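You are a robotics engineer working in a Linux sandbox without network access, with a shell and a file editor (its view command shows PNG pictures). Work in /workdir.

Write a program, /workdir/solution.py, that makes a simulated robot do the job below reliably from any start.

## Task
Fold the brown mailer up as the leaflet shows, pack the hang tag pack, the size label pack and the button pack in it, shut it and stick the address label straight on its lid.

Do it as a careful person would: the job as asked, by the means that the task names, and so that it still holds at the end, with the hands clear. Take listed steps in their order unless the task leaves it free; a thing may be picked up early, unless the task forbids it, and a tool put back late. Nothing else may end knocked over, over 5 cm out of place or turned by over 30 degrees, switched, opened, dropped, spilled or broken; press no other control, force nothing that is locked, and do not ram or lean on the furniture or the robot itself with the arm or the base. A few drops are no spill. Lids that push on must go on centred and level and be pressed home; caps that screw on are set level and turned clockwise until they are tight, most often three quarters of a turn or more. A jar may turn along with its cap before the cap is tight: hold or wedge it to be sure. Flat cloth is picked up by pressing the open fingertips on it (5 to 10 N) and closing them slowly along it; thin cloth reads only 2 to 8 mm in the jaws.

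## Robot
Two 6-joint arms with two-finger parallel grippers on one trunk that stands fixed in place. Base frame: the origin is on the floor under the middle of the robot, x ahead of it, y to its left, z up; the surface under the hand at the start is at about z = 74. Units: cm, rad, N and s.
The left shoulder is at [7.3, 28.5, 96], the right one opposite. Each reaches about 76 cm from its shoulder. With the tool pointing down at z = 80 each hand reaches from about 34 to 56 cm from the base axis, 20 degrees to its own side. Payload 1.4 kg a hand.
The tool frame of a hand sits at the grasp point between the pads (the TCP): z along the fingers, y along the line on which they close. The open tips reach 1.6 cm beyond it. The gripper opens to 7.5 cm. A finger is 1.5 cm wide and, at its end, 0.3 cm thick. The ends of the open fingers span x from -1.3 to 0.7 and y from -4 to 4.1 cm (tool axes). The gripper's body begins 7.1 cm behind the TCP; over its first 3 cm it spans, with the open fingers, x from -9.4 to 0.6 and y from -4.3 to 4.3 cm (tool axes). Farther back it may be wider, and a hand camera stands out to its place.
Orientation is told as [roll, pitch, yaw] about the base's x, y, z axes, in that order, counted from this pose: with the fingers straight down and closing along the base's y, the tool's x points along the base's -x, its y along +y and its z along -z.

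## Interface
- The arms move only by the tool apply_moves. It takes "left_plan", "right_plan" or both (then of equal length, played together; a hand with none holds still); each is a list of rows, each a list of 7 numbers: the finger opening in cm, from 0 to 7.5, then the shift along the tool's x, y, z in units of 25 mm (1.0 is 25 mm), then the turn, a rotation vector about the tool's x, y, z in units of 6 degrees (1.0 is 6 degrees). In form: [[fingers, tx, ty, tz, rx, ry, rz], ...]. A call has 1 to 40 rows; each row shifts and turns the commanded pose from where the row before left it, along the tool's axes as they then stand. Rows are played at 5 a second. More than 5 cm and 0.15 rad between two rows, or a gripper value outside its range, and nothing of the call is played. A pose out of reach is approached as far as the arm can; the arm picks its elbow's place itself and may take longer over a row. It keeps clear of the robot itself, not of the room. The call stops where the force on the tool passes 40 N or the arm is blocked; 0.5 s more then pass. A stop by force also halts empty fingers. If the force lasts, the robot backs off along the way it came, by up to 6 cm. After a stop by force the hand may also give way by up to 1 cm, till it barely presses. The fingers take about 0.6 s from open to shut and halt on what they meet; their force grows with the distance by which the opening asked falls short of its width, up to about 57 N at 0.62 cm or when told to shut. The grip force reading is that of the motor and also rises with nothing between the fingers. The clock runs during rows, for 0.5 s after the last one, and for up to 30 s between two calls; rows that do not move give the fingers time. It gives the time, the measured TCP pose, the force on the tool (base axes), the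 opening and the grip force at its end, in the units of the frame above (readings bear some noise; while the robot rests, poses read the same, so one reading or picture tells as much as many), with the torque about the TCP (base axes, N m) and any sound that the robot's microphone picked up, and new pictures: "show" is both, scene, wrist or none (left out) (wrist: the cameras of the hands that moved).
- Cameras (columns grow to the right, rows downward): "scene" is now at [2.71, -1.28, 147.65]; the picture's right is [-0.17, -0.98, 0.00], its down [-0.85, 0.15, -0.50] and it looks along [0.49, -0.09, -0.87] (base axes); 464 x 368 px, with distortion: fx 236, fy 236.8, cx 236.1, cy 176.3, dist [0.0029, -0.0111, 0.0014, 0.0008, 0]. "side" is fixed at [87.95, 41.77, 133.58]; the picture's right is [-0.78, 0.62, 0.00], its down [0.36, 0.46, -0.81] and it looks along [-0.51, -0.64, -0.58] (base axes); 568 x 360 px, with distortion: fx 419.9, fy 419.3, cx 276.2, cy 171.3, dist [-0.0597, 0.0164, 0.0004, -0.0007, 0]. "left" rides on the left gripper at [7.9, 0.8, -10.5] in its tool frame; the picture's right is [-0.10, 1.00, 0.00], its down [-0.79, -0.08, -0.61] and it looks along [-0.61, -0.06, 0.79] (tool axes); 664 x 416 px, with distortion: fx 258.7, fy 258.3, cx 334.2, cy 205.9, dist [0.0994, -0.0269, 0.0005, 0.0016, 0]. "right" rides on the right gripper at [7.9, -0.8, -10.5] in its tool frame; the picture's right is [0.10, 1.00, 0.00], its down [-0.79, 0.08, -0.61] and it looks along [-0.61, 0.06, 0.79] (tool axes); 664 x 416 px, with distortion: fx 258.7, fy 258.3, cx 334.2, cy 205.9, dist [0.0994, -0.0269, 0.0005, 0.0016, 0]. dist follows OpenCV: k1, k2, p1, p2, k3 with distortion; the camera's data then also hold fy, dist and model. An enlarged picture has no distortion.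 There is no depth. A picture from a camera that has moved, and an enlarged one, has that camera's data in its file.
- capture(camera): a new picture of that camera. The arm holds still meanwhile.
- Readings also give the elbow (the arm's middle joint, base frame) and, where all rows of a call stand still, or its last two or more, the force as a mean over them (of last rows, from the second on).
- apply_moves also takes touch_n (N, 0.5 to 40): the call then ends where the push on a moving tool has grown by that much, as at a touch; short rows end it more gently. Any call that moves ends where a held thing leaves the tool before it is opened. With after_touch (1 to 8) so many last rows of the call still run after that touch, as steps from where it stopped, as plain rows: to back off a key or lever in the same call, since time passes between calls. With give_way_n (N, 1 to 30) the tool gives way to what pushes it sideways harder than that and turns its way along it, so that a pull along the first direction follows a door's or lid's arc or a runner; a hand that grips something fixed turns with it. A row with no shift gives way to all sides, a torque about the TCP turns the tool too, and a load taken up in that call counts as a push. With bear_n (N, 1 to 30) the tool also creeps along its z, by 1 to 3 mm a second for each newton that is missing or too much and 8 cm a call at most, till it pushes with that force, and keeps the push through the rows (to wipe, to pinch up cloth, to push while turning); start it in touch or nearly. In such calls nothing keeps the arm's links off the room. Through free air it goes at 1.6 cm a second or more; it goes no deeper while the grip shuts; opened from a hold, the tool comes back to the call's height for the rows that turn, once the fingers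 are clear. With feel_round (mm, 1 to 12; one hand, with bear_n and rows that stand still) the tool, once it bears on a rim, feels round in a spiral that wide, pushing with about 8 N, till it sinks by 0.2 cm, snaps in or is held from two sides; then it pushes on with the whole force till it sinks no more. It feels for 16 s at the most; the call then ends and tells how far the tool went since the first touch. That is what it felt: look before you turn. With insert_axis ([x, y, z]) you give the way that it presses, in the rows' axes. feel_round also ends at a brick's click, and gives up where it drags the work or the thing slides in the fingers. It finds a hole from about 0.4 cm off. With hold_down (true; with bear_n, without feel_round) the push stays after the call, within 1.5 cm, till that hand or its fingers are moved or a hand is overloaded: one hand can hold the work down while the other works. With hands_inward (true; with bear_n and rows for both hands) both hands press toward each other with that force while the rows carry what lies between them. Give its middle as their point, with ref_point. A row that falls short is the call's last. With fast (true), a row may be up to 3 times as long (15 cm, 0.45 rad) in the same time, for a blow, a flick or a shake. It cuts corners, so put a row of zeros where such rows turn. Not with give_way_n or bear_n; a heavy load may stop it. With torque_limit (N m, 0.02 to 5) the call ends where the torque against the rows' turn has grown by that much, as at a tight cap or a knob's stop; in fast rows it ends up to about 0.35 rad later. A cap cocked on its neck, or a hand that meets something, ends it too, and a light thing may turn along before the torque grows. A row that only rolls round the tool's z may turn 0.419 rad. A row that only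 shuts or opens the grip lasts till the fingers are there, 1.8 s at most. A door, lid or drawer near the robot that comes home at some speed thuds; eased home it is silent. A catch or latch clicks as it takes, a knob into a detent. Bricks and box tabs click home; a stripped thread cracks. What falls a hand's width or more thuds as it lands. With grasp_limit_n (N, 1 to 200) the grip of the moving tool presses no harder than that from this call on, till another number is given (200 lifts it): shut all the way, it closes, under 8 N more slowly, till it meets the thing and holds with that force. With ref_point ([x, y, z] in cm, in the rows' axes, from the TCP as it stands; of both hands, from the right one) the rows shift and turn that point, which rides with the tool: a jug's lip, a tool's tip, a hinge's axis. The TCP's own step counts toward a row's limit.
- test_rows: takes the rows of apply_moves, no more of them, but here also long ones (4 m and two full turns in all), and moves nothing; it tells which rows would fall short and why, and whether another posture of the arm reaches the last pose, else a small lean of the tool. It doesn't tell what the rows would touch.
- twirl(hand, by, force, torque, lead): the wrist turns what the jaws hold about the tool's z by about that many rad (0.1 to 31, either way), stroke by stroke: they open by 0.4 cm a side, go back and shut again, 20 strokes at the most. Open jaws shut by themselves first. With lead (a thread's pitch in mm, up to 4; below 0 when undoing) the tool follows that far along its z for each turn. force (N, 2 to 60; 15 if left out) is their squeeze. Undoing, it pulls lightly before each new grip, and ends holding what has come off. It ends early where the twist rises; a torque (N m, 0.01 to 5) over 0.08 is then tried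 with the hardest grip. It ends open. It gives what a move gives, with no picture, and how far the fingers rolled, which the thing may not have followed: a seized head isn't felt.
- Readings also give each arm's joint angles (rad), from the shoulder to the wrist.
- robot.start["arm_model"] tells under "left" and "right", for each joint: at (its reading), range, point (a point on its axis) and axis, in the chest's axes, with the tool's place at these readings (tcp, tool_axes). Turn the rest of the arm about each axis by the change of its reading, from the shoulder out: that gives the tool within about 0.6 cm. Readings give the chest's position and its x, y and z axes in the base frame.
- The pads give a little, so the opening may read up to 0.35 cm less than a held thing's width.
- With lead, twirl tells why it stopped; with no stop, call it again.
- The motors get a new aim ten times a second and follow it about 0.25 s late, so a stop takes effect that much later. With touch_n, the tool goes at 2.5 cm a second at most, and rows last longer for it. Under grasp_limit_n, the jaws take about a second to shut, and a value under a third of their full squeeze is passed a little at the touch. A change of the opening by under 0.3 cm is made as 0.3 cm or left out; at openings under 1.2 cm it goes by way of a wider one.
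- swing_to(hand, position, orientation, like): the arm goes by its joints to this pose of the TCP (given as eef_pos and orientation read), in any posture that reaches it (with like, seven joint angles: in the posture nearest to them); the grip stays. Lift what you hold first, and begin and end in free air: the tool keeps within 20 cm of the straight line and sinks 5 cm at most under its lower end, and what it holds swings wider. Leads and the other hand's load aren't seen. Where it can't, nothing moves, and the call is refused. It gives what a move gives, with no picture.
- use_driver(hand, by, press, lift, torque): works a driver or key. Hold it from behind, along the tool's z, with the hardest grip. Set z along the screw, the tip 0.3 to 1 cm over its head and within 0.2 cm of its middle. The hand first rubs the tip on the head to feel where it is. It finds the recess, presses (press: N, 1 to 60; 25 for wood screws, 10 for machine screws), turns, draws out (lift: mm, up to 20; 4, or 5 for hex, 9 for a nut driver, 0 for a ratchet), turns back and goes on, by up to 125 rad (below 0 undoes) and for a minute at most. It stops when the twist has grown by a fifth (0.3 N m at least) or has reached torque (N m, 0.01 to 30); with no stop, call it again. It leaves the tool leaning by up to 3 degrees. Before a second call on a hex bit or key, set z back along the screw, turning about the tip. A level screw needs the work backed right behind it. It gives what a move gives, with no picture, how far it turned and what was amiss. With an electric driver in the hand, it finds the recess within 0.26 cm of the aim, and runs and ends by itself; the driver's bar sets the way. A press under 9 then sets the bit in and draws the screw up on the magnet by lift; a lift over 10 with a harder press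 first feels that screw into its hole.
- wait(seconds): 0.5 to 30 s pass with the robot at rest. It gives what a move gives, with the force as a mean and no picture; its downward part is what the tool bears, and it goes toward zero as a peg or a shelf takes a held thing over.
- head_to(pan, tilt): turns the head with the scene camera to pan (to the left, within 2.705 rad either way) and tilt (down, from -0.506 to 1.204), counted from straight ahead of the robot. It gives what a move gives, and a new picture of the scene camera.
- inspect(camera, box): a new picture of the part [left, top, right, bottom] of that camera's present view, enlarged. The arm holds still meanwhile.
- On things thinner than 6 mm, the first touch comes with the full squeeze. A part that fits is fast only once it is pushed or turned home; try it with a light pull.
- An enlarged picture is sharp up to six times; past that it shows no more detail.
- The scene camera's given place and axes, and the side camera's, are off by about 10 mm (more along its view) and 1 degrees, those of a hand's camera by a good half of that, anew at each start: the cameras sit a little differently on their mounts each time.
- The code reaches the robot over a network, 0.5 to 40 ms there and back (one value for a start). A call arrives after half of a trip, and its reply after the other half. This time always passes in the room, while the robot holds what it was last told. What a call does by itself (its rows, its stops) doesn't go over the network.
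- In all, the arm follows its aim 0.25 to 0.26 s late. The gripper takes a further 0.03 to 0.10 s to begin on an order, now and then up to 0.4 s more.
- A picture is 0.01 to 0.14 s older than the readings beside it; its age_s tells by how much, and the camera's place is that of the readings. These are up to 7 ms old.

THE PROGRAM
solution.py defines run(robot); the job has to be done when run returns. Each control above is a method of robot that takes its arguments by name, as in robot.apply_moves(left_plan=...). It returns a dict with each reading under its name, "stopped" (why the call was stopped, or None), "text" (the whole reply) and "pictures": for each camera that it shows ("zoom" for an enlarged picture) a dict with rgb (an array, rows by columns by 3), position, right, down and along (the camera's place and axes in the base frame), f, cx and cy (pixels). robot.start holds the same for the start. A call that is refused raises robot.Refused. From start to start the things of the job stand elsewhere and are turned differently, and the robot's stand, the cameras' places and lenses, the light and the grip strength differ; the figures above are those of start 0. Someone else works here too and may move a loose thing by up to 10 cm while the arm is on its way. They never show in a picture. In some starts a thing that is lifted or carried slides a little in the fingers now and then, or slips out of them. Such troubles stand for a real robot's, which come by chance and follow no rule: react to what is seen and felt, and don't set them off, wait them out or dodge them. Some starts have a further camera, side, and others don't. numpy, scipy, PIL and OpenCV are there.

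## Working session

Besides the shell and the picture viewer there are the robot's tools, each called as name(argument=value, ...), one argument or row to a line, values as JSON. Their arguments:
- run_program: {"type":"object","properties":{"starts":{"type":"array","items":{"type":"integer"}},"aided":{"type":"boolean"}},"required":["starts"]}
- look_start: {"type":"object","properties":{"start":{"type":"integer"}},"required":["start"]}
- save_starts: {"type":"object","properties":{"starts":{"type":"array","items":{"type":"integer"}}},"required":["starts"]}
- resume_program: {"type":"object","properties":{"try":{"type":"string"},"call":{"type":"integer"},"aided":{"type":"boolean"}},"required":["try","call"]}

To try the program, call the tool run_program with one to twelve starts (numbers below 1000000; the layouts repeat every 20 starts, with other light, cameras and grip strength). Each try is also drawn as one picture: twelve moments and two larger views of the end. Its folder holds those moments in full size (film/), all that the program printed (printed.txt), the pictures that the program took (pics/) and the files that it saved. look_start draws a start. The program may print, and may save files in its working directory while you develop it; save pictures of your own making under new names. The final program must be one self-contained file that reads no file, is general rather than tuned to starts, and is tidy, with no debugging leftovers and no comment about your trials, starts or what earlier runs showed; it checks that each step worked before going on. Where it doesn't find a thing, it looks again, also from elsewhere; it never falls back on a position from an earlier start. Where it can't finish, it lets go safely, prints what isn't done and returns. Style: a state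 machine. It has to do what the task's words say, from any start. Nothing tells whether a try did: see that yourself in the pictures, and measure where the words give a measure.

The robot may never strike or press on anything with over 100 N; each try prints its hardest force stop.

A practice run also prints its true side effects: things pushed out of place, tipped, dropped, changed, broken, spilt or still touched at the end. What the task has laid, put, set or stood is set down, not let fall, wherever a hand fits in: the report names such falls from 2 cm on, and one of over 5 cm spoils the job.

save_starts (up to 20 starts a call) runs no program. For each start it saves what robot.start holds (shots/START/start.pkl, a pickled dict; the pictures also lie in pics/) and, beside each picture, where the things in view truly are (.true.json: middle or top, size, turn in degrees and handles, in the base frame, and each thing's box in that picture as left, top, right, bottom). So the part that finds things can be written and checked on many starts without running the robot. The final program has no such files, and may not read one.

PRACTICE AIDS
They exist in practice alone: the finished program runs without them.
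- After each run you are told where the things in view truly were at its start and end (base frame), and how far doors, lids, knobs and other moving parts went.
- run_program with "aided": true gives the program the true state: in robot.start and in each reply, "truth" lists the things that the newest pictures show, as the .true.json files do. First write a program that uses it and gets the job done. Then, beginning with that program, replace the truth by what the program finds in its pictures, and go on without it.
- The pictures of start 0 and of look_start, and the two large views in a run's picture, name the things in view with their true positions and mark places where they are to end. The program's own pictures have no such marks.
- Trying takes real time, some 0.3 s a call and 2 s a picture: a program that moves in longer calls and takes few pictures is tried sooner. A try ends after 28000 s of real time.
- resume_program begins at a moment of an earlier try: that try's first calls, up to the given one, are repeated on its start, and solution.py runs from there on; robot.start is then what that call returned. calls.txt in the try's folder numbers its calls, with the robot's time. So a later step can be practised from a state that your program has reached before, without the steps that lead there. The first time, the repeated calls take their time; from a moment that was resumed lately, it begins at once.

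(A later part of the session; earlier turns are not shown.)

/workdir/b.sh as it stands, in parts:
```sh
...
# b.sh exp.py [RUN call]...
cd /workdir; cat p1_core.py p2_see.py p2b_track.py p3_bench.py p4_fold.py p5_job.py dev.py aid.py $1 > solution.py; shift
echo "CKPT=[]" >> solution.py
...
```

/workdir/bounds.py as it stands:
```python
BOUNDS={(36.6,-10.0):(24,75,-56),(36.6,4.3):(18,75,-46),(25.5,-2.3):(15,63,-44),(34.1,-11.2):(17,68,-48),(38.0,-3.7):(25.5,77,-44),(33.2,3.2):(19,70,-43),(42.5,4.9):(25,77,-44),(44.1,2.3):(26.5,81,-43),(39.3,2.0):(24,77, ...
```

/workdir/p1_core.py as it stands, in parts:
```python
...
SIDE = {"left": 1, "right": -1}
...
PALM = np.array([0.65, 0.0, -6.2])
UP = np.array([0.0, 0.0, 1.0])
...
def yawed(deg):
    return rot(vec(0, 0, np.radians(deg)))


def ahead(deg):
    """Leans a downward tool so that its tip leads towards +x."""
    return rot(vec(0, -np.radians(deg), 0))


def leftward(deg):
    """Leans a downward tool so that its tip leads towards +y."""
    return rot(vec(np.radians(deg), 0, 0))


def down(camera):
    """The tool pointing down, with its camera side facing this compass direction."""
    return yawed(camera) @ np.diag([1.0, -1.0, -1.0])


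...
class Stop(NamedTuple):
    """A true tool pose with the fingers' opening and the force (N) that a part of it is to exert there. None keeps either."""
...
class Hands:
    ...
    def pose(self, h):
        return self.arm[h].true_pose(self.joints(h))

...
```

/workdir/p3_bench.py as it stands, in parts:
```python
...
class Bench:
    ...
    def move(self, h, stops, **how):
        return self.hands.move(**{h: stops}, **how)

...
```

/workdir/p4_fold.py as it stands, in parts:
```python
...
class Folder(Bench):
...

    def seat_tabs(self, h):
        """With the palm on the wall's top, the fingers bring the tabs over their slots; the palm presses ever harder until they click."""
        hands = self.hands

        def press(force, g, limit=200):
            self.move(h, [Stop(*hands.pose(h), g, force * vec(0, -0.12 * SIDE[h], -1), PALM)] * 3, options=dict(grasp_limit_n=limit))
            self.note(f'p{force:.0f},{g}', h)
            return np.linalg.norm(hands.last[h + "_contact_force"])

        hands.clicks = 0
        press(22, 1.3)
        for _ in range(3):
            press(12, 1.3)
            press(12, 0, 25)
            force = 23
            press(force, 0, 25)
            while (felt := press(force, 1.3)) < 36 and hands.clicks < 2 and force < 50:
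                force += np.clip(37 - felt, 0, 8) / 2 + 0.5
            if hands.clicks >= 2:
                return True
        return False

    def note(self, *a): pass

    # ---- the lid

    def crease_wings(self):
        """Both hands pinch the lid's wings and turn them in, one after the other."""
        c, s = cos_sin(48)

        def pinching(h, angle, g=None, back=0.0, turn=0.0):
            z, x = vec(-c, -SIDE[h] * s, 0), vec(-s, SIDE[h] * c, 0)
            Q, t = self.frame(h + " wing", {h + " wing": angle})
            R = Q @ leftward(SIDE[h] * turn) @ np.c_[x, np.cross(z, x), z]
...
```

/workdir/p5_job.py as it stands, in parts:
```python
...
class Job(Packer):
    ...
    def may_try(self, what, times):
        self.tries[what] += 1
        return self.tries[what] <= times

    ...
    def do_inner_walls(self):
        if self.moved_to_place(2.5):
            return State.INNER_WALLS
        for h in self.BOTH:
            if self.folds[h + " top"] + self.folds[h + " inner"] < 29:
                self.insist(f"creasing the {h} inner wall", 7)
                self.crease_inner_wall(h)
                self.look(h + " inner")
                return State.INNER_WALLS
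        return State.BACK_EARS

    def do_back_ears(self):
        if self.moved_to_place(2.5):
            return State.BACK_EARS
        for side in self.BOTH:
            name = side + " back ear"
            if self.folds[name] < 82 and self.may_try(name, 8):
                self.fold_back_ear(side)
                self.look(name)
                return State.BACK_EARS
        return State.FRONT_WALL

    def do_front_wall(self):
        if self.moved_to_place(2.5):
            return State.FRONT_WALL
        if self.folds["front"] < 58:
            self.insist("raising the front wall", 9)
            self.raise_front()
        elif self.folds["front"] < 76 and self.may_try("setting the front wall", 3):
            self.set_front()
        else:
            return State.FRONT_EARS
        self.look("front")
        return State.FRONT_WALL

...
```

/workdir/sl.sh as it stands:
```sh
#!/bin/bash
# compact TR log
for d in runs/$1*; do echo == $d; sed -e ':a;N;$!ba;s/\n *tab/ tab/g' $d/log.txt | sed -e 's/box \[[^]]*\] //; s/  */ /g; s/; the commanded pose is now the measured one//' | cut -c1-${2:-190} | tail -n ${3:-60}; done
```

```bash
cd /workdir && ./sl.sh 116 170 70
```

```text
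== runs/116_start102
RESUME 506 763.9 763.9
- 506 hold_back_up
 LOOK 527 t=793 [39.3 -4.1] -4 | pred back=86 | front=79 back=86 lfe=84 lbe=91 lo=42 li=32 rfe=85 rbe=85 ro=41 ri=34 | share 0.78
- 527 roll_wall right
 STOP 533 stopped in row 4 (right hand): the held thing left the tool
 STOP 535 stopped in row 4 (right hand): the held thing left the tool
 537 p20,r0,1.3 o 90.3 t 54.4 v 7.75 z 0.577 F 0 g 1.25/2 tip [ 2.5 -8.2 1.9] read 18
 539 p8,r0,1.3 o 90.3 t 55.7 v 7.77 z 0.562 F 0 g 1.25/2 tip [ 2.8 -8.1 2.1] read 11
 541 p8,r4,1.3 o 90.4 t 58.4 v 8.09 z 0.518 F 0 g 1.25/3 tip [ 2.7 -8.4 2. ] read 10
 543 p8,r7,1.3 o 90.4 t 59.9 v 8.17 z 0.502 F 0 g 1.29/3 tip [ 2.6 -8.4 2. ] read 9
 545 p20,r7,1.3 o 90.3 t 65.0 v 8.20 z 0.450 F 0 g 1.25/3 tip [ 2.4 -8.4 1.7] read 20
 547 p29,r7,1.3 o 90.4 t 71.0 v 8.17 z 0.384 F 0 g 1.25/2 tip [ 2. -8.7 1.1] read 29
 549 p29,r5.5,1.3 o 90.3 t 78.3 v 8.09 z 0.303 F 0 g 1.25/1 tip [ 2.2 -8.5 1.2] read 30
 SOUND 550 heard: click, click
 551 p29,r4,1.3 o 90.3 t 82.2 v 8.21 z 0.258 F 0 g 1.25/2 tip [ 2.2 -8.5 1.3] read 29
 LOOK 558 t=828 [39.6 -4.1] -4 | pred ro=90 rt=85 ri=95 | front=88 back=86 lfe=84 lbe=92 lo=42 li=32 rfe=90 rbe=90 ro=90 rt=82 ri=96 | share 0.75
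- 561 pinch_wall right
 LOOK 571 t=845 [39.4 -4.5] -3 | pred back=86 | front=88 back=86 lfe=83 lbe=85 lo=42 lt=-2 li=35 rfe=90 rbe=90 ro=90 rt=83 ri=98 | share 0.80
- 571 roll_wall left
 STOP 577 stopped in row 5 (left hand): the held thing left the tool
 580 p20,r0,1.3 o 89.8 t 69.7 v 7.87 z 0.414 F 0 g 1.25/1 tip [2.2 8. 1.4] read 20
 582 p8,r0,1.3 o 90.0 t 69.2 v 7.86 z 0.417 F 0 g 1.22/1 tip [2.6 8. 1.8] read 11
 584 p8,r4,1.3 o 90.4 t 68.7 v 7.93 z 0.413 F 0 g 1.29/3 tip [2.6 8.1 1.8] read 9
 586 p8,r7,1.3 o 90.4 t 70.0 v 8.20 z 0.395 F 0 g 1.32/5 tip [2.6 8.4 1.8] read 9
 STOP 587 stopped in row 1 (left hand): the held thing left the tool
 SOUND 588 heard: click, click
 589 p20,r7,1.3 o 90.4 t 80.0 v 8.21 z 0.282 F 0 g 1.29/3 tip [2.6 8.1 1.4] read 19
 LOOK 596 t=875 [39.7 -4.5] -4 | pred lo=90 lt=85 li=95 | front=88 back=88 tuck=-2 lfe=90 lbe=90 lo=90 lt=82 li=101 lw=2 rfe=90 rbe=90 ro=90 rt=83 ri=98 | share 0.77
 LOOK 605 t=886 [39.8 -4.5] -4 | pred | front=89 back=88 lid=3 lfe=90 lbe=90 lo=90 lt=78 li=98 rfe=90 rbe=90 ro=90 rt=82 ri=98 | share 0.85
PRINT Gave up exp. Not done: packing the packs; folding the lid's wings; shutting the lid; sticking the label on; pressing the label down
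label in box frame [ 4.76 32.84 7.5 ] -14.0 0
END PACKS 605 886.1
```

```bash
cd /workdir
python3 - <<'E'
s=open('p4_fold.py').read()
a=s.index("    def seat_tabs(self, h):"); b=s.index("    # ---- the lid\n")
s=s[:a]+'''    def seat_tabs(self, h):
        """With the palm on the wall's top, the hand rolls until its inner fingertip holds the tabs over their slots.

        It then presses and rolls back little by little, which takes the friction off until they click in.
        """
        hands = self.hands

        def press(force, roll):
            p, R = hands.pose(h)
            rolled = yawed(self.yaw) @ leftward(SIDE[h] * roll) @ ahead(46) @ down(180)
            self.move(h, [Stop(p + (R - rolled) @ PALM, rolled, 1.3, -force * UP, PALM)] * 3)
            return np.linalg.norm(hands.last[h + "_contact_force"])

        hands.clicks = 0
        for light, most, firm in ((8, 7.5, 31), (3, 10.5, 33), (3, 7.5, 34)):
            for roll in (0, most / 2, most):
                press(light, roll)
            force, felt = 20, press(20, most)
            for roll in [most, *np.arange(most, -1, -1.5), 3, 6, 3, 0]:
                if hands.clicks >= 2:
                    return True
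                force += min(0.7 * (firm - felt), 6, 38 - force)
                felt = press(force, roll)
        return hands.clicks >= 2

'''+s[b:]
open('p4_fold.py','w').write(s)
s=open('p5_job.py').read()
s=s.replace('inner wall", 7)','inner wall", 12)').replace('"raising the front wall", 9)','"raising the front wall", 12)').replace('self.may_try(name, 8)','self.may_try(name, 10)')
open('p5_job.py','w').write(s)
E
sed -n 60,400p p2_see.py
```

```text
def filled(outline, spacing):
    """Points all over a panel."""
    corners = np.array(outline, np.float32)
    grid = np.mgrid[-12:29:spacing, -22:22.5:spacing].reshape(2, -1).T
    rim = [np.linspace(a, b, int(np.linalg.norm(b - a) / spacing) + 2) for a, b in zip(corners, np.roll(corners, 1, 0))]
    points = np.vstack(rim + [[p] for p in grid if cv2.pointPolygonTest(corners, tuple(p), False) > 0])
    return np.c_[points, np.full(len(points), CARD / 2)]


OUTLINE = outline_map()
PANEL_POINTS = {name: filled(outline, 1.2) for name, (*_, outline) in PANELS.items()}


# ---------------------------------------------------------------- pictures

CARD_TINT = vec(0.43, 0.19)              # ln(R/B) and ln(R/G), over those of the table


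def sample(image, xy):
    flat = xy.reshape(xy.shape[0], -1, 2).astype(np.float32)
    out = cv2.remap(image, flat[..., 0], flat[..., 1], cv2.INTER_LINEAR, borderMode=cv2.BORDER_REPLICATE)
    return out.reshape(xy.shape[:-1] + image.shape[2:])


class View:
    """A picture with its camera's pose, as brightness and tint relative to the table."""

    def __init__(self, picture, white=None):
        self.rgb = picture["rgb"]
        self.size = vec(self.rgb.shape[1], self.rgb.shape[0])
        self.p = vec(*picture["position"])
        self.R = Rotation.from_matrix(np.array([picture["right"], picture["down"], picture["along"]]).T).as_matrix()
        self.focal = vec(picture["f"], picture.get("fy", picture["f"]))
        self.middle = vec(picture["cx"], picture["cy"])
        self.lens = vec(*picture.get("dist", [0] * 5))
        log = np.log(cv2.GaussianBlur(self.rgb.astype(np.float32), (0, 0), 0.8) + 4)
        self.light = log.mean(-1)
        tint = np.stack([log[..., 0] - log[..., 2], log[..., 0] - log[..., 1]], -1)
        self.white = self.table_tint(tint) if white is None else white
        self.tint = (tint - self.white).astype(np.float32)

    def table_tint(self, tint):
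        spots = np.mgrid[30:60:0.5, -40:20:0.5, TABLE:TABLE + 1].reshape(3, -1).T
        pixels = self.pixels(spots[self.shows(spots)])
        light, tint = sample(self.light, pixels), sample(tint, pixels)
        tint = tint[light > np.percentile(light, 60)]
        return np.median(tint[tint[:, 0] < np.percentile(tint[:, 0], 10) + 0.15], 0)

    def pixels(self, points, pose=None):
        p, R = pose or (self.p, self.R)
        d = (points - p) @ R
        depth = np.maximum(d[..., 2], 1e-3)
        x, y = np.clip(d[..., 0] / depth, -1.6, 1.6), np.clip(d[..., 1] / depth, -1.2, 1.2)
        k1, k2, p1, p2, k3 = self.lens
        r = x * x + y * y
        gain = 1 + r * (k1 + r * (k2 + r * k3))
        bent = [x * gain + 2 * p1 * x * y + p2 * (r + 2 * x * x), y * gain + p1 * (r + 2 * y * y) + 2 * p2 * x * y]
        return np.stack(bent, -1) * self.focal + self.middle

    def shows(self, points, border=2):
        pixels = self.pixels(points)
        return ((pixels > border) & (pixels < self.size - 1 - border)).all(-1) & ((points - self.p) @ self.R[:, 2] > 1)

    def rays(self, pixels):
        """Directions in the camera's own axes."""
        K = np.array([[self.focal[0], 0, self.middle[0]], [0, self.focal[1], self.middle[1]], [0, 0, 1]])
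        flat = cv2.undistortPoints(np.asarray(pixels, float).reshape(-1, 1, 2), K, self.lens)[:, 0]
        return np.c_[flat, np.ones(len(flat))]

    def on_level(self, pixels, z):
        d = self.rays(pixels) @ self.R.T
        return self.p + d * ((z - self.p[2]) / np.minimum(d[:, 2], -0.02))[:, None]

    def brown(self):
        off = self.tint - CARD_TINT
        mask = ((off[..., 0] > -0.22) & (off[..., 0] < 0.25) & (abs(off[..., 1] - 0.42 * off[..., 0]) < 0.08)).astype(np.uint8)
        return cv2.morphologyEx(cv2.morphologyEx(mask, cv2.MORPH_OPEN, np.ones((3, 3))), cv2.MORPH_CLOSE, np.ones((3, 3)))

    def card_rim(self):
        """Rays to where the largest stretches of card end against the table."""
        count, labels, stats, _ = cv2.connectedComponentsWithStats(self.brown())
        if count < 2:
            return np.zeros((0, 3))
        area = stats[1:, cv2.CC_STAT_AREA]
        mask = np.isin(labels, 1 + np.flatnonzero(area > 0.2 * area.max())).astype(np.uint8)
        rim = np.vstack([c[:, 0] for c in cv2.findContours(mask, cv2.RETR_EXTERNAL, cv2.CHAIN_APPROX_NONE)[0]])[::2].astype(float)
        soft = cv2.GaussianBlur(mask.astype(np.float32), (0, 0), 2)
        out = -np.stack([sample(cv2.Sobel(soft, -1, 1, 0), rim), sample(cv2.Sobel(soft, -1, 0, 1), rim)], -1)
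        out /= np.linalg.norm(out, axis=1)[:, None] + 1e-9
        beyond = rim + 5 * out
        free = ((rim > 4) & (rim < self.size - 5)).all(1) & (sample(self.tint, beyond)[:, 0] < 0.15)
        free &= sample(self.light, beyond) > sample(self.light, rim - 6 * out) - 0.1
        return self.rays((rim + 0.5 * out)[free]) if free.any() else np.zeros((0, 3))


def rim_miss(rays, p, R, centre, yaw):
    """How far rays from a camera pass the outline of a flat blank (cm, as seen from about 20 cm)."""
    B = yawed(yaw)
    d, eye = rays @ R.T @ B, (p - centre) @ B
    drop = np.minimum(d[:, 2], -0.05)
    miss = [sample(OUTLINE, ((eye + d * ((z - eye[2]) / drop)[:, None])[:, :2] + GRID_ORIGIN) * GRID) for z in (0, CARD)]
    return np.minimum(*miss) * np.maximum(0.6, 20 * drop / -eye[2]) * np.sqrt(-drop / np.linalg.norm(d, axis=1))


def finger_ends(g):
    """The two fingers' corners that stand out farthest in the hand camera's picture."""
    return np.array([(0.6, s * (g / 2 + 0.19), 1.6) for s in (1, -1)])


def find_finger_ends(views, guesses):
    """Where those corners are, in pictures whose background changes while the fingers stay."""
    red = np.percentile([v.rgb[..., 0] for v in views], 75, axis=0).astype(np.float32)
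    found = []
    for x, y in np.round(guesses).astype(int):
        patch = cv2.resize(cv2.GaussianBlur(red[y - 25:y + 30, x - 30:x + 30], (0, 0), 0.5), None, fx=4, fy=4, interpolation=cv2.INTER_CUBIC)
        level = (np.percentile(patch, 4) + np.percentile(patch, 60)) / 2
        _, labels, stats, _ = cv2.connectedComponentsWithStats((patch < level).astype(np.uint8))
        rows, columns = np.nonzero(labels == 1 + stats[1:, cv2.CC_STAT_AREA].argmax())
        found.append((vec(columns[rows <= rows.min() + 6].mean(), rows.min() - 0.5) + 0.5) / 4 - 0.5 + (x - 30, y - 25))
    return np.array(found)


def mounted(mount, errors):
    """A hand camera's true place and axes in the tool frame."""
    return mount[0] + errors[15:18], rot(errors[18:21]) @ mount[1]


def fit_arm(arm, shots, mount, width, centre, yaw):
    """An arm's errors from its camera's (view, joints) of the flat blank; also the share of rim that fits."""
    first = shots[0][0]
    ends = find_finger_ends([view for view, _ in shots], first.pixels(finger_ends(width), mount))
    rims = [(view.card_rim(), q) for view, q in shots]
    rims = [(rays, q) for rays, q in rims if len(rays) > 30]
    if len(rims) < 4:
        return arm.errors, 0.0

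    def camera(q, errors):
        (p, R), (place, axes) = arm.true_pose(q, errors), mounted(mount, errors)
        return p + R @ place, R @ axes

    def linearised(errors):
        parts = [slopes(lambda x: 0.02 * (first.pixels(finger_ends(width), mounted(mount, x)) - ends).ravel(), errors, [1e-4] * 21)] * 600
        for rays, q in rims:
            parts.append(through_pose(lambda p, R: rim_miss(rays, p, R, centre, yaw), lambda x: camera(q, x), errors))
        return np.concatenate([e for e, _ in parts]), np.vstack([J for _, J in parts])

    errors = robust_fit(linearised, Arm.USUAL, Arm.SPREAD, [3, 3, 2, 2, 1, 1, 0.5, 0.5, 0.3, 0.3, 0.2, 0.2, 0.15, 0.15], 0.6)
    return errors, np.mean([np.mean(abs(rim_miss(rays, *camera(q, errors), centre, yaw)) < 0.2) for rays, q in rims])


def search_blank(view):
    """The flat blank's rough place and turn in a head picture, and the share of it that shows."""
    cell, low = 0.5, vec(-15, -70)
    grid = np.mgrid[0:240, 0:280].transpose(1, 2, 0) * cell + low
    spots = np.dstack([grid, np.full(grid.shape[:2], TABLE)])
    seen = sample(view.brown().astype(np.float32), view.pixels(spots)) * view.shows(spots)
    patch = np.mgrid[-62:63, -62:63].transpose(1, 2, 0) * cell
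    best = (-np.inf,)
    for yaw in range(-180, 180, 4):
        signed = sample(OUTLINE, (patch @ yawed(yaw)[:2, :2] + GRID_ORIGIN) * GRID)
        shape = np.where(signed < 0, 1.0, np.where(signed < 2, -1.0, 0.0)).astype(np.float32)
        score = cv2.matchTemplate(seen.astype(np.float32), shape, cv2.TM_CCORR) / (signed < 0).sum()
        at = np.unravel_index(score.argmax(), score.shape)
        best = max(best, (score.max(), yaw, *((vec(*at) + 62) * cell + low)))
    return vec(best[2], best[3], TABLE), float(best[1]), best[0]


def head_pose(view, errors):
    return view.p + view.R @ errors[:3], view.R @ rot(errors[3:])


def fit_blank(view, centre, yaw, with_head):
    """The flat blank's exact place and turn, a correction of the head camera, and the share of rim that fits."""
    rays = view.card_rim()
    if len(rays) < 30:
        return centre, yaw, np.zeros(6), 0.0

    def camera(x):
        (p, R), B = head_pose(view, x[3:]), yawed(x[2])
        return (p - vec(x[0], x[1], TABLE)) @ B, B.T @ R

    def residual(p, R):
        return rim_miss(rays, p, R, np.zeros(3), 0.0)

    spread = np.r_[5, 5, 10, np.r_[[1.0] * 3, np.radians([1.0] * 3)] * (1 if with_head else 1e-3)]
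    x = robust_fit(lambda x: through_pose(residual, camera, x), np.r_[centre[:2], yaw, np.zeros(6)], spread,
                   [2, 1, 1, 0.5, 0.3, 0.2, 0.15, 0.1, 0.1], 0.2)
    return vec(x[0], x[1], TABLE), x[2], x[3:], np.mean(abs(residual(*camera(x))) < 0.2)



# ---------------------------------------------------------------- packs, label and table

class Pack(NamedTuple):
    size: np.ndarray
    tint: np.ndarray


PACKS = {"hang tag pack": Pack(vec(9, 4.5, 1.7), vec(0.235, 0.335)),
         "size label pack": Pack(vec(8, 4.5, 1.7), vec(0.86, 0.14)),
         "button pack": Pack(vec(7, 4.2, 1.7), vec(-0.055, -0.305))}
LABEL, FEEDER, FEEDER_BEHIND = vec(8, 6, 0), vec(11.8, 12, 7.5), 4.4


def level_grid(xs, ys, z):
    return np.stack(np.meshgrid(xs, ys, [z], indexing="ij"), -1)[:, :, 0]


def top_view(view, spots):
    """Brightness over the table's and tint on a level grid; what is not in the picture is black."""
    pixels, shown = view.pixels(spots), view.shows(spots)
    light, tint = sample(view.light, pixels), sample(view.tint, pixels)
    plain = light[shown & (np.abs(tint) < 0.08).all(-1)]
    return np.where(shown, light - (np.percentile(plain, 70) if len(plain) else 5), -3), tint * shown[..., None]


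def tint_match(tint, wanted):
    """1 where the tint is the wanted one, -1 where it is nearer to that of the table or the card."""
    def off(usual, low, high):
        return np.linalg.norm(tint - np.clip(tint @ usual / (usual @ usual), low, high)[..., None] * usual, axis=-1)

    return np.clip((np.minimum(off(CARD_TINT, 0, 1.2), 0.2) - off(wanted, 0.75, 1.5)) / 0.08, -1, 1).astype(np.float32)


def without_print(image, pixels):
    return cv2.morphologyEx(image, cv2.MORPH_CLOSE, cv2.getStructuringElement(cv2.MORPH_ELLIPSE, (int(pixels) | 1,) * 2))


def search_pattern(evidence, grid, yaws, pattern, least):
    """The likeliest few places and turns at which the parts of a pattern, a function of place, fit a grid of half centimetres."""
    patch, scores, found = np.mgrid[-16:17, -16:17].transpose(1, 2, 0) / 2, [], []
    for yaw in yaws:
        weights = np.mean([part / np.abs(part).sum() for part in pattern(patch @ yawed(yaw)[:2, :2])], 0)
        scores.append(cv2.filter2D(evidence.astype(np.float32), -1, weights))
    scores = np.array(scores)
    while len(found) < 3 and scores.max() > least:
        turn, row, column = np.unravel_index(scores.argmax(), scores.shape)
        found.append((grid[row, column], float(yaws[turn])))
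        scores[:, np.linalg.norm(grid - grid[row, column], axis=-1) < 5] = 0
    return found


def fit_outline(view, evidence, corners_of, start, spread):
    """Draws a convex thing's outline onto where the evidence for it ends; also gives the share of the outline that fits."""
    x, prior, share = np.array(start, float), np.diag(1 / np.asarray(spread, float) ** 2), 0.0
    per_cm = view.focal[0] / np.linalg.norm(corners_of(x).mean(0) - view.p)
    for reach in (1.6, 1.6, 1.0, 0.7, 0.4, 0.3, 0.3):
        order = cv2.convexHull(view.pixels(corners_of(x)).astype(np.float32), returnPoints=False)[:, 0]
        along = np.linspace(0.08, 0.92, 12)[:, None, None]

        def outline(x):
            corners = corners_of(x)[order]
            return view.pixels(corners + along * (np.roll(corners, -1, 0) - corners)) / per_cm

        points, J = slopes(lambda x: outline(x).ravel(), x, [0.01] * len(x))
        points = points.reshape(len(along), -1, 2)
        sides = points[-1] - points[0]
        lengths = np.linalg.norm(sides, axis=1) + 1e-6
        out = np.broadcast_to(sides[:, ::-1] * (1, -1) / lengths[:, None], points.shape).reshape(-1, 2)
        offsets, points, lengths = np.linspace(-reach, reach, 25), points.reshape(-1, 2) * per_cm, np.tile(lengths, len(along))
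        inside, outside = (sample(evidence, points[:, None] + (offsets * per_cm + pixel)[:, None] * out[:, None]) for pixel in (-1.5, 1.5))
        steps = (inside - outside) * ((points > 3) & (points < view.size - 4)).all(1)[:, None]
        peaks = np.maximum(0, steps - 0.7 * steps.max(1)[:, None]) * np.exp(-(offsets / reach) ** 2)
        peaks *= abs(offsets - offsets[peaks.argmax(1), None]) < 0.3
        miss, strength = peaks @ offsets / (peaks.sum(1) + 1e-9), np.clip(steps.max(1) - 0.1, 0, 0.5)
        J, step = (J.reshape(-1, 2, len(x)) * out[..., None]).sum(1), 0 * x
        for _ in range(3):
            weight = lengths * strength / (1 + ((miss - J @ step) / (reach / 3)) ** 2) / 0.3 ** 2
            step = np.linalg.solve(J.T @ (J * weight[:, None]) + prior, J.T @ (weight * miss) + prior @ (start - x))
        x = x + step
        share = np.average((strength > 0.1) & (abs(miss) < 0.22), weights=lengths)
    return x, share


def search_pack(view, name):
    """Rough places and turns of what looks like a pack."""
    (size, tint), grid = PACKS[name], level_grid(np.arange(12, 88, 0.5), np.arange(-58, 26, 0.5), TABLE + 0.85)

    def pattern(places):
        beyond = (abs(places) - size[:2] / 2).max(-1)
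        return 1.0 * (beyond < 0), -1.0 * ((beyond > 0.8) & (beyond < 2))

    return search_pattern(without_print(tint_match(top_view(view, grid)[1], tint), 3), grid, range(0, 180, 10), pattern, 0.35)


def fit_pack(view, name, centre, yaw):
    """A pack's exact place and turn, if it is seen near these."""
    size, tint = PACKS[name]
    evidence = without_print(tint_match(view.tint, tint), 0.8 * view.focal[0] / np.linalg.norm(centre - view.p))
    x, share = fit_outline(view, evidence, lambda x: block(vec(*x[:2], centre[2]), x[2], size), (*centre[:2], yaw), (2, 2, 20))
    return (vec(*x[:2], centre[2]), x[2]) if share > 0.45 else None


def whiteness(view, point):
    """Evidence for the label near a point."""
    white = view.light - 1.5 * np.linalg.norm(view.tint, axis=-1)
    return without_print(white.astype(np.float32), 0.7 * view.focal[0] / np.linalg.norm(point - view.p))


def search_label(view):
    """Rough places and headings of what looks like the white label on its dark feeder."""
    grid = level_grid(np.arange(22, 85, 0.5), np.arange(-5, 50, 0.5), TABLE + FEEDER[2])

    def pattern(places):
        beyond = (abs(places) - LABEL[:2] / 2).max(-1)
        border = -1.0 * ((beyond > 0.4) & (beyond < 2) & (places[..., 0] > -1))
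        return 1.0 * (beyond < -0.3), border * (places[..., 1] > 0), border * (places[..., 1] < 0), -1.0 * ((beyond > 0.4) & (beyond < 1.5))

    light, tint = top_view(view, grid)
    evidence = np.clip((without_print(light.astype(np.float32), 3) + 0.3) / 0.25, -1, 1) * (light > -3) * (np.abs(tint) < 0.3).all(-1)
    return search_pattern(evidence, grid, range(-84, 85, 6), pattern, 0.5)


def fit_label(view, centre, heading):
    """The exact place and heading of the label, if it is seen lying level near these."""
    x, share = fit_outline(view, whiteness(view, centre), lambda x: block(x[:3], x[3], LABEL), (*centre, heading), (2, 2, 0.3, 20))
    return (x[:3], x[3]) if share > 0.6 else None


def fit_hanging_label(view, centre, axes):
    """How far the label in the fingers is shifted sideways and turned from a pose; None if it is not seen."""
    x, share = fit_outline(view, whiteness(view, centre), lambda x: centre + block(vec(*x[:2], 0), x[2], LABEL) @ axes.T, (0, 0, 0), (1, 1, 12))
    return x[1:] if share > 0.35 else None


def table_bounds(view):
    """The table's front edge, the wall at its right edge, and points where the leaflet stands: the table is greener than all three."""
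    xs, ys = np.arange(10, 95, 0.5), np.arange(30, -70, -0.5)
    light, tint = top_view(view, level_grid(xs, ys, TABLE))
    tint = cv2.blur(tint.astype(np.float32), (3, 3))
    plain = (light > -0.9) & (abs(tint[..., 0] - 0.05) < 0.17) & (abs(tint[..., 1]) < 0.14)
    table = plain * np.clip((0.009 + tint[..., 0] / 2 - tint[..., 1]) / 0.008, -1, 1)
    wall = ys[table[(xs > 32) & (xs < 75)].sum(0).cumsum().argmax()]
    table = plain * np.clip((0.02 + tint[..., 0] / 4 - tint[..., 1]) / 0.01, -1, 1)
    front = xs[(table - 0.2 * (light < -1.2))[:, ys > wall + 3].sum(1)[::-1].cumsum()[::-1].argmax()]
    table = cv2.erode(plain.astype(np.uint8), np.ones((5, 5))) * np.clip((0.017 - tint[..., 1]) / 0.01, -1, 1)
    backs = xs[(cv2.blur(table + 0.02, (7, 1)) * (xs > 50)[:, None]).cumsum(0).argmax(0)]
    backs = cv2.medianBlur(backs.astype(np.float32)[None], 5)[0]
    return front, wall, np.c_[backs + 1, ys, 0 * ys][(ys > wall + 5) & (ys < 15)]
```

```bash
cd /workdir && for r in 104_start117 097_start9 104_start113; do echo == $r; grep -n -A200 "crease_wings" runs/$r/log.txt | cut -d- -f2- | sed -e 's/front=.*lw=/ lw=/; s/  */ /g' | cut -c1-170 | head -24; done; python3 - <<'E'
from PIL import Image
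E
```

```text
== 104_start117
 859 crease_wings
 LOOK 879 t=1277 [42. -5.3] 2 | pred lid=3 lw=62 rw=62 | lw=60 rfe=90 rbe=90 ro=90 rt=82 ri=98 rw=61 | share 0.89
- 879 flatten_wings
 LOOK 897 t=1302 [42.6 -4.6] 1 | pred lid=6 lw=90 rw=90 | lw=94 rfe=90 rbe=90 ro=90 rt=82 ri=98 rw=94 | share 0.89
- 897 crease_tuck
 LOOK 915 t=1331 [42.7 -4.6] 1 | pred lid=5 tuck=33 | lw=94 rfe=90 rbe=90 ro=90 rt=81 ri=98 rw=94 | share 0.86
- 915 shut_lid
 STOP 925 stopped in row 5 (right hand): the held thing left the tool; the commanded pose is now the measured one
 LOOK 936 t=1365 [42.8 -5.1] 2 | pred lid=91 tuck=88 | lw=94 rfe=90 rbe=90 ro=90 rt=81 ri=98 rw=94 | share 0.95
 label (array([50.61, 26.42, 81.74]), np.float64(15.005792956046667)) (array([50.74, 26.62, 81.5 ]), np.float64(15.37359381664001))
- 942 take_label
- 948 stick_label
 hang None [43.94 -7.2 85.83] (array([44.36, -7.52, 85.4 ]), np.float64(1.3735938166400103))
PRINT While sticking the label on: the label is not in view
- 964 recover
 LOOK 972 t=1408 [42.7 -5. ] 2 | pred base=0 lid=87 tuck=86 lw=94 | lw=94 rfe=90 rbe=90 ro=90 rt=81 ri=98 rw=94 | share 0.95 WRONG rw=102/94
 packs
Traceback (most recent call last):
 File "solution.py", line 2339, in checked_run
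 try: s.run()
 ~~~~~^^
 File "solution.py", line 1947, in run
 self.state = getattr(self, "do_" + self.state.name.lower())()
 ~~~~~~~~~~~~~~~~~~~~~~~~~~~~~~~~~~~~~~~~~~~~~~^^
== 097_start9
 1270 crease_wings
 LOOK 1301 t=1220 [41. -5.] 2 | pred lid=-1 lw=62 rw=62 | rw=61 lw=61 rt=80 lt=81 ro=90 ri=99 lo=90 li=98 front=89 | hidden back lid lfe lbe rfe rbe
- 1301 flatten_wings
 LOOK 1330 t=1243 [42. -5.] 3 | pred lid=-1 lw=90 rw=90 | rw=93 lw=93 rt=80 lt=81 ro=90 ri=100 lo=90 li=98 front=89 | hidden back lid lfe lbe rfe rbe
- 1330 crease_tuck
 LOOK 1358 t=1271 [42.1 -5. ] 4 | pred lid=-1 tuck=33 | rw=93 lw=93 rt=80 lt=81 tuck=37 ro=90 ri=100 lo=90 li=98 front=90 lfe=90 | hidden back lid lbe rfe rbe
- 1358 shut_lid
 LOOK 1391 t=1304 [42.1 -5. ] 4 | pred lid=91 tuck=88 | rt=80 lt=81 lfe=90 ro=90 rw=93 ri=100 lo=90 lw=93 li=98 front=89 rfe=90 tuck=88 lid=91 back=91 | hidden lbe rbe
 label (array([50.62, 26.76, 81.5 ]), np.float64(34.91740731691539))
- 1399 take_label
- 1409 stick_label
 hang [42.9 -7. 85.38] (array([42.76, -7.07, 85.2 ]), np.float64(3.917407316915387))
- 1430 rub_label
 LOOK 1446 t=1362 [42.1 -5. ] 3 | pred | rt=79 lt=81 ro=90 rw=93 ri=100 lo=90 li=98 lw=93 front=89 tuck=88 lid=91 back=91 rfe=90 lfe=90 | hidden lbe rbe
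label in box frame [ 0.03 -2.1 6.4 ] 1.0 2
END DONE 1446 1362.0
== 104_start113
 755 crease_wings
 LOOK 775 t=1120 [41.2 -5.3] -2 | pred lid=2 lw=62 rw=62 | lw=61 rfe=90 rbe=90 ro=90 rt=83 ri=96 rw=61 | share 0.92
- 775 flatten_wings
 LOOK 793 t=1144 [42.1 -4.5] -1 | pred lid=4 lw=90 rw=90 | lw=91 rfe=90 rbe=90 ro=90 rt=83 ri=96 rw=90 | share 0.91
- 793 crease_tuck
 LOOK 811 t=1173 [42.2 -4.5] -1 | pred lid=0 tuck=33 | lw=91 rfe=90 rbe=90 ro=90 rt=83 ri=96 rw=90 | share 0.92
- 811 shut_lid
 STOP 821 stopped in row 7 (right hand): the held thing left the tool; the commanded pose is now the measured one
 LOOK 832 t=1208 [42.1 -4.9] -1 | pred lid=91 tuck=88 | lw=91 rfe=90 rbe=90 ro=90 rt=83 ri=97 rw=90 | share 0.96 WRONG tuck=54/46
- 832 shut_lid
 LOOK 852 t=1242 [42.2 -5. ] -1 | pred lid=91 tuck=88 | lw=91 rfe=90 rbe=90 ro=90 rt=82 ri=97 rw=90 | share 0.96 WRONG rw=82/90
- 852 shut_lid
 LOOK 872 t=1275 [42.2 -5.1] -1 | pred lid=91 tuck=88 | lw=91 rfe=90 rbe=90 ro=90 rt=82 ri=97 rw=90 | share 0.96 WRONG rw=80/90
- 872 shut_lid
 LOOK 892 t=1309 [42.2 -5.1] -1 | pred lid=91 tuck=88 | lw=91 rfe=90 rbe=90 ro=90 rt=82 ri=97 rw=90 | share 0.96 WRONG rw=80/90
PRINT Gave up shutting the lid. Not done: shutting the lid; sticking the label on; pressing the label down
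label in box frame [ 7.7 28.9 7.5] 30.0 0
END LID 892 1308.6
```

```bash
cd /workdir && tail -22 runs/104_start117/log.txt | cut -c1-200; cat dry.py | head -70; cat p2b_track.py
```

```text
   hang None [43.94 -7.2  85.83] (array([44.36, -7.52, 85.4 ]), np.float64(1.3735938166400103))
PRINT While sticking the label on: the label is not in view
- 964 recover
  LOOK 972 t=1408 [42.7 -5. ] 2  | pred base=0 lid=87 tuck=86 lw=94 | front=89 back=93 lid=87 tuck=86 lfe=90 lbe=90 lo=90 lt=85 li=94 lw=94 rfe=90 rbe=90 ro=90 rt=81 ri=98 rw=94 | share 0.95 WRONG rw=
   packs
Traceback (most recent call last):
  File "solution.py", line 2339, in checked_run
    try: s.run()
         ~~~~~^^
  File "solution.py", line 1947, in run
    self.state = getattr(self, "do_" + self.state.name.lower())()
                 ~~~~~~~~~~~~~~~~~~~~~~~~~~~~~~~~~~~~~~~~~~~~~~^^
  File "solution.py", line 2239, in w
    s.ck(); return _f(s)
    ~~~~^^
  File "solution.py", line 2212, in ck
    open('ck.txt', 'a').write(f"{s.robot.n} {s.state.name} " + base64.b64encode(zlib.compress(pickle.dumps(d))).decode() + '\n')
                                                                                              ~~~~~~~~~~~~^^^
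_pickle.PicklingError: Can't pickle <class '<run_path>.Stop'>: import of module '<run_path>' failed

label in box frame [-12.18   6.43   0.  ] 59.0 180
END LABEL 976 1416.4
from off import *
from bounds import BOUNDS
import traceback
class Fake:
    class Refused(Exception): pass
    def __init__(s,n): s.start=start(n); s.n=0; s.rows=0; s.held=None
    def reply(s):
        H=s.job.hands; r=dict(s.start); r.update(text='click click',stopped=None)
        for h in SIDE:
            p,R=H.arm[h].chain(H.want[h])[:2]
            r[h+'_eef_pos']=p; r[h+'_orientation']=Rotation.from_matrix(R@down(180).T).as_euler('xyz'); r[h+'_joint angles']=np.insert(H.want[h],2,0); r[h+'_grip_width']=max(H.opening[h],s.held or 0)
        s.n+=1; return r
    def apply_moves(s,**k): s.rows+=len(k.get('left_plan') or k['right_plan']); return s.reply()
    def swing_to(s,**k): return s.reply()
class Dry(Job):
    def __init__(s,n):
        r=Fake(n%20); r.job=s; Job.__init__(s,r); T={}; seed=n; n%=20
        for f in glob.glob(f'shots/{n}/pics/*.true.json'): T.update({t['name']:t for t in json.load(open(f))['things']})
        t=T['brown mailer']; s.centre=vec(*t['centre'][:2],74); s.yaw=t['yaw']+90
        s.packs={k:(vec(*T[k]['centre']),T[k]['yaw']) for k in PACKS}; s.label=vec(*T['address label']['centre']),T['address label']['yaw']+90
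        f,l,w=BOUNDS[tuple(t['centre'][:2])]; s.table_front,s.wall,s.leaflet=f,w,np.linspace((l,-25,0),(l,25,0),40); s.state=State.PLACE; s.notes=[]
        if seed>=20:
            rg=np.random.default_rng(seed); s.packs={}
            for k in PACKS:
                while True:
                    c=vec(rg.uniform(max(22,f+5),min(l-4,70)),rg.uniform(w+6.5,-13),74.8); y=rg.uniform(-180,180)
                    if blank_gap(vec(*s.centre[:2],s.yaw),block(c,y,PACKS[k].size,1.5))>1.5 and all(np.linalg.norm(c-o[0])>10.5 for o in s.packs.values()): break
                s.packs[k]=c,y
            s.first=dict(s.packs)
        sol=s.hands.solve
        def solve(h,p,R,seed):
            q,miss=s.hands.arm[h].solve(p,R,seed)
            if miss>0.15: s.note(f'miss {h} {miss:.1f}',1)
            return sol(h,p,R,seed)
        s.hands.solve=solve
        play=s.hands.play
        def pl(tracks,*a):
            for h,t in tracks.items():
                pr=min(s.hands.arm[h].platform_room(a_[0]+a_[1]) for a_ in t)
                if pr<2: s.note(f'PLAT {h} {pr:.1f}',1)
                j=max(np.abs(b[0]-a_[0]).max() for a_,b in zip(t,t[1:]))
                if j>0.6 and sys._getframe(1).f_code.co_name=='move': s.note(f'jump {h} {j:.1f}',1)
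            return play(tracks,*a)
        s.hands.play=pl
        sw=s.hands.swing
        def swing(h,route,g):
            st=s.hands.want[h]; legs=[np.linspace(a,b,12)[1:] for a,b in zip([st]+route,route)]
            c=s.clearance(h,np.vstack(legs),g,s.obstacles()); c0=s.clearance(h,[st],g,s.obstacles()); c1=s.clearance(h,route[-1:],g,s.obstacles())
            if c<0.3: s.note(f'tight {h} {c:.1f} (start {c0:.1f} end {c1:.1f})',1)
            return sw(h,route,g)
        s.hands.swing=swing
    def note(s,t,k=0):
        names=[f.name for f in traceback.extract_stack() if f.filename[:2] in('p4','p5') and f.name not in('run',)]
        t='/'.join(names[1:3] or names)+' '+t
        if not s.notes or s.notes[-1][:len(t)-4]!=t[:-4]: s.notes.append(t)
    def look(s,*c):
        for h in SIDE: s.travel(h,LOOKOUT[h])
    def find_packs(s,n): s.park()
    def find_label(s): s.park()
    def hand_view(s,h): pass
    def overview(s): pass
    def close_up(s,*a): pass
    def check_held(s,n): pass
    def in_box(s,*a): return True
    def label_on_lid(s,v): return 0,0
    def slide_blank(s,way): s.note(f'slide {way[0]} -> {way[-1]}'); Job.slide_blank(s,way)
    def shift_pack(s,n,way): r=Job.shift_pack(s,n,way); s.note(f'shift {n[:4]} {r} {s.packs[n][0][:2].round()}'); return r
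    def draw_pack_in(s,n):
        r=Job.draw_pack_in(s,n); c,y=s.packs[n]
        if r: d=(s.hands.goal('right')[0]+s.hands.goal('right')[1]@TIP-c)*(1,1,0); s.packs[n]=c+7*unit(d),y; s.note('drawn')


# ---------------------------------------------------------------- following the mailer as it is folded

NAMES = list(PANELS)
CREASE_RANGE = {"outer": (0, 96), "inner": (0, 180), "back": (0, 100), "lid": (-15, 96), "ear": (-15, 110)}


def lineage(name):
    return [] if name == "base" else [name] + lineage(PANELS[name][0])


def rim_table():
    """Points along every panel's outline: its number, the point, the outward direction and whether the edge is a cut one."""
    rows = []
    for number, (*_, outline) in enumerate(PANELS.values()):
        corners = np.array(outline, np.float32)
        for a, b in zip(corners, np.roll(corners, 1, 0)):
            out = unit(vec(b[1] - a[1], a[0] - b[0]) + 1e-9)
            out *= -cv2.pointPolygonTest(corners, tuple((a + b) / 2 + 0.02 * out), False)
            count = round(np.linalg.norm(b - a) / RIM_STEP)
            rows += [(number, *(a + (b - a) * (k + 0.5) / count), CARD / 2, *out, 0) for k in range(count)]
    rows = np.array(rows)
    return rows[:, 0].astype(int), rows[:, 1:4], rows[:, 4:]


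def panel_map():
    """The panels' numbers all over the flat blank, and -1 off it."""
    numbers = np.full((60 * GRID, 60 * GRID), -1, np.int8)
    for number, (*_, outline) in enumerate(PANELS.values()):
        cv2.fillPoly(numbers, [np.round((np.array(outline) + GRID_ORIGIN) * GRID).astype(np.int32)], number)
    return numbers


RIM_STEP = 0.7
RIM_PANEL, RIM_POINT, RIM_OUT = rim_table()
PANEL_MAP = panel_map()
RIM_CUT = PANEL_MAP[tuple(((RIM_POINT + 0.12 * RIM_OUT)[:, 1::-1] * GRID + GRID_ORIGIN[::-1] * GRID).round().astype(int).T)] < 0
TURNS_WITH = np.array([[crease in lineage(name) for crease in NAMES] for name in NAMES])
CORNER_PANEL = np.concatenate([[k] * len(PANELS[name][3]) for k, name in enumerate(NAMES)])
CORNER_POINT = np.array([(u, v, CARD / 2) for *_, outline in PANELS.values() for u, v in outline])


class Shape:
    """The mailer in the room, given as x, y, yaw and every panel's crease angle."""

    def __init__(self, x):
        frames, B = panel_frames(dict(zip(NAMES, x[3:]))), yawed(x[2])
        self.centre = vec(x[0], x[1], TABLE)
        self.R, self.t = B @ np.array([frames[name][0] for name in NAMES]), np.array([frames[name][1] for name in NAMES]) @ B.T + self.centre
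        self.corners = self.placed(CORNER_PANEL, CORNER_POINT)

    def placed(self, panels, points):
        return np.einsum("nij,nj->ni", self.R[panels], points) + self.t[panels]

    def silhouette(self, view, shrink):
        pixels = np.round(((view.pixels(self.corners) + 0.5) / shrink - 0.5) * 16).astype(np.int32)
        mask = np.zeros((view.size[::-1] // shrink).astype(int), np.uint8)
        for k in range(len(NAMES)):
            cv2.fillPoly(mask, [pixels[CORNER_PANEL == k]], 1, shift=4)
        return mask

    def edges(self, view):
        """The rim points in view: their numbers, places, directions across the edge, lengths, and whether card lies behind."""
        R, points = self.R[RIM_PANEL], self.placed(RIM_PANEL, RIM_POINT)
        out, sight = np.einsum("nij,nj->ni", R, RIM_OUT), points - view.p
        distance = np.linalg.norm(sight, axis=1)
        across = np.cross(sight, np.cross(out, R[..., 2])) / distance[:, None]
        length = np.linalg.norm(across, axis=1)
        across *= (np.copysign(1, (across * out).sum(1)) / (length + 1e-9))[:, None]
        points += across * abs((across * R[..., 2]).sum(1))[:, None] * CARD / 2
        eye, rays = np.einsum("ki,kij->kj", view.p - self.t, self.R)[:, None], (points + 0.25 * across - view.p) @ self.R
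        far = (CARD / 2 - eye[..., 2]) / (rays[..., 2] + 1e-9)
        cells = np.clip((eye[..., :2] + far[..., None] * rays[..., :2] + GRID_ORIGIN) * GRID + 0.5, 0, 60 * GRID - 1).astype(int)
        hit = PANEL_MAP[cells[..., 1], cells[..., 0]] == np.arange(len(NAMES))[:, None]
        behind = (np.where(hit, far, np.inf).min(0) - 1) * distance
        seen = np.flatnonzero(((behind > 0.6) | (RIM_CUT & (behind > -0.2))) & view.shows(points, 4))
        return seen, points[seen], across[seen], length[seen] * RIM_STEP, np.isfinite(behind[seen])

    def motion(self, rim, points, across):
        """How far rim points move across their edges for each cm or degree."""
        pivots = self.placed(np.arange(len(NAMES)), np.array([(*PANELS[name][1], CARD / 2) for name in NAMES]))
        axes = np.einsum("kij,kj->ki", self.R, np.array([(*PANELS[name][2], 0) for name in NAMES]))
        creases = (np.cross(axes, points[:, None] - pivots) * across[:, None]).sum(2) * TURNS_WITH[RIM_PANEL[rim]]
        return np.c_[across[:, :2], np.radians(np.cross(points - self.centre, across)[:, 2]), np.radians(creases)]


class CardView:
    """A view as evidence of card: 1 on it, -1 on the table or the wall, 0 on whatever may cover it."""

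    def __init__(self, view):
        warm, off = view.tint[..., 0], view.tint[..., 1] - 0.44 * view.tint[..., 0]
        usual = np.median(view.light[(abs(view.tint) < 0.06).all(-1) & (view.light > np.median(view.light) - 0.2)])
        card = np.clip((warm - 0.2) / 0.1, -1, 1)
        coloured = np.clip((np.maximum(abs(off), warm - 0.55) - 0.06) / 0.04, 0, 1)
        dark = np.clip((usual - 0.65 - view.light) / 0.2, 0, 1) * (card < 0)
        self.view, self.card = view, (card * (1 - coloured) * (1 - dark)).astype(np.float32)
        columns, rows = (view.size // 4).astype(int)
        self.small = self.card[:4 * rows, :4 * columns].reshape(rows, 4, columns, 4).mean((1, 3))
        self.both = np.dstack([self.card, view.light])

    def steps(self, points, across, inner, offsets):
        """How much the picture looks like an edge of card at these offsets (cm) from rim points."""
        first = self.view.pixels(points)
        per_cm = self.view.pixels(points + across) - first
        pixel = 1.3 * per_cm / (np.linalg.norm(per_cm, axis=1)[:, None] + 1e-9)
        middle = first[:, None] + offsets[:, None] * per_cm[:, None]
        inside, outside = sample(self.both, middle - pixel[:, None]), sample(self.both, middle + pixel[:, None])
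        contrast = abs(inside[..., 1] - outside[..., 1])
        on_card = np.clip(np.minimum(inside[..., 0], outside[..., 0]) + 0.7, 0, 1) * (np.maximum(inside[..., 0], outside[..., 0]) > 0.3)
        return np.where(inner[:, None], on_card * contrast / (contrast + 0.1), (inside[..., 0] - outside[..., 0]) / 2)

    def score(self, shape):
        _, points, across, length, inner = shape.edges(self.view)
        if not len(points):
            return 0.0
        cell = (4 * np.linalg.norm(shape.centre - self.view.p) / self.view.focal[0]) ** 2
        edges = self.steps(points, across, inner, vec(-0.15, 0, 0.15)).max(1)
        return (edges - 0.35) @ length + 0.3 * cell * self.small[shape.silhouette(self.view, 4) > 0].sum()


def shift_mailer(seen, x):
    """Slides and turns the mailer until its silhouette covers the card in one view."""
    view, padded, best = seen.view, np.pad(seen.small - 0.2 * (seen.small != 0), 36), (-np.inf,)
    for turn in range(-44, 45, 4):
        turned = x + turn * (np.arange(len(x)) == 2)
        mask = Shape(turned).silhouette(view, 4).astype(np.float32)
        score = cv2.matchTemplate(padded.astype(np.float32), mask - (cv2.dilate(mask, np.ones((7, 7))) - mask) / 2, cv2.TM_CCORR) / mask.sum()
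        best = max(best, (score.max() - abs(turn) / 2000, turn, *cv2.minMaxLoc(score)[3]))
    z = Shape(x).corners[:, 2].mean()
    moved = view.on_level(view.pixels(vec(x[0], x[1], z)) + 4 * (vec(*best[2:]) - 36), z)[0]
    return np.r_[moved[:2], x[2] + best[1], x[3:]]


def refine_mailer(views, x, spread, reaches):
    """Draws the mailer's edges onto those of the pictures; also gives the share of its silhouette that fits."""
    start, prior, share = x, np.diag(1 / spread ** 2), 0.0
    for reach in reaches:
        shape, offsets, rows = Shape(x), np.linspace(-reach, reach, 17), []
        for seen in views:
            rim, points, across, length, inner = shape.edges(seen.view)
            if len(rim):
                steps = seen.steps(points, across, inner, offsets)
                peaks = np.maximum(0, steps - 0.7 * steps.max(1)[:, None]) * np.exp(-(offsets / reach) ** 2)
                peaks *= abs(offsets - offsets[peaks.argmax(1), None]) < 0.25
                rows.append(np.c_[peaks @ offsets / (peaks.sum(1) + 1e-9), steps.max(1), length, inner, shape.motion(rim, points, across)])
        rows = np.vstack(rows)
        (miss, strength, length, inner), J, step = rows[:, :4].T, rows[:, 4:], 0 * x
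        for _ in range(3):
            weight = length * np.clip(strength - 0.25, 0, 1) / (1 + ((miss - J @ step) / (reach / 3)) ** 2) / 0.15 ** 2
            step = np.linalg.solve(J.T @ (J * weight[:, None]) + prior, J.T @ (weight * miss) + prior @ (start - x))
        x = x + step
        share = np.average((strength > 0.35) & (abs(miss) < 0.25), weights=length * (1 - inner) + 1e-9)
    return x, share


def bent(x, name, angle):
    """The mailer with one crease at another angle; an inner wall shares its angle with the wall's top."""
    x, k = x.copy(), 3 + NAMES.index(name)
    x[k] = angle
    if name.endswith("inner"):
        x[k - 1] = np.interp(angle, [70, 96, 110, 180], [0, 21, 38, 82])
        x[k] -= x[k - 1]
    return x


def track_mailer(views, guesses, changed):
    """The mailer's place and creases in these views, the first one the head's, and the share of its silhouette that fits.

    guesses are likely states, the likeliest first; the changed creases are tried at every angle.
    """
    views = [CardView(view) for view in views]
    changed = [name for name in NAMES[1:] if name in changed and not name.endswith("top")]

    def spread(of_changed, of_others):
        return np.r_[3, 3, 10, [of_changed if name in changed else 0.5 if name.endswith("top") else of_others for name in NAMES]]

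    def score(x):
        shape = Shape(x)
        return sum(seen.score(shape) for seen in views) - 0.03 * np.minimum(abs(x - guesses[0])[3:], 60).sum()

    kept = [refine_mailer(views, shift_mailer(views[0], shift_mailer(views[0], x)), spread(0.5, 0.5), (1.2, 0.7, 0.4))[0] for x in guesses]
    for name in changed * min(2, len(changed)):
        low, high = CREASE_RANGE.get(name.split()[-1], (0, 120))
        peaks = [(score(x), x) for x in kept]
        for x in kept:
            tried = [bent(x, name, angle) for angle in range(low, high + 1, 3)]
            scores = np.r_[-np.inf, [score(x) for x in tried], -np.inf]
            peaks += [(s, x) for s, x, a, b in zip(scores[1:], tried, scores, scores[2:]) if s >= max(a, b)]
        kept, top = [], max(s for s, _ in peaks)
        for s, x in sorted(peaks, key=lambda peak: -peak[0]):
            if len(kept) < 3 and s > top - 25 and all(abs(x - other).max() > 7 for other in kept):
                kept.append(x)
        kept = [refine_mailer(views, x, spread(12, 0.5), (0.6, 0.4))[0] for x in kept]
    return max((refine_mailer(views, x, spread(12, 3), (0.7, 0.5, 0.35, 0.35)) for x in kept), key=lambda fit: score(fit[0]))
```

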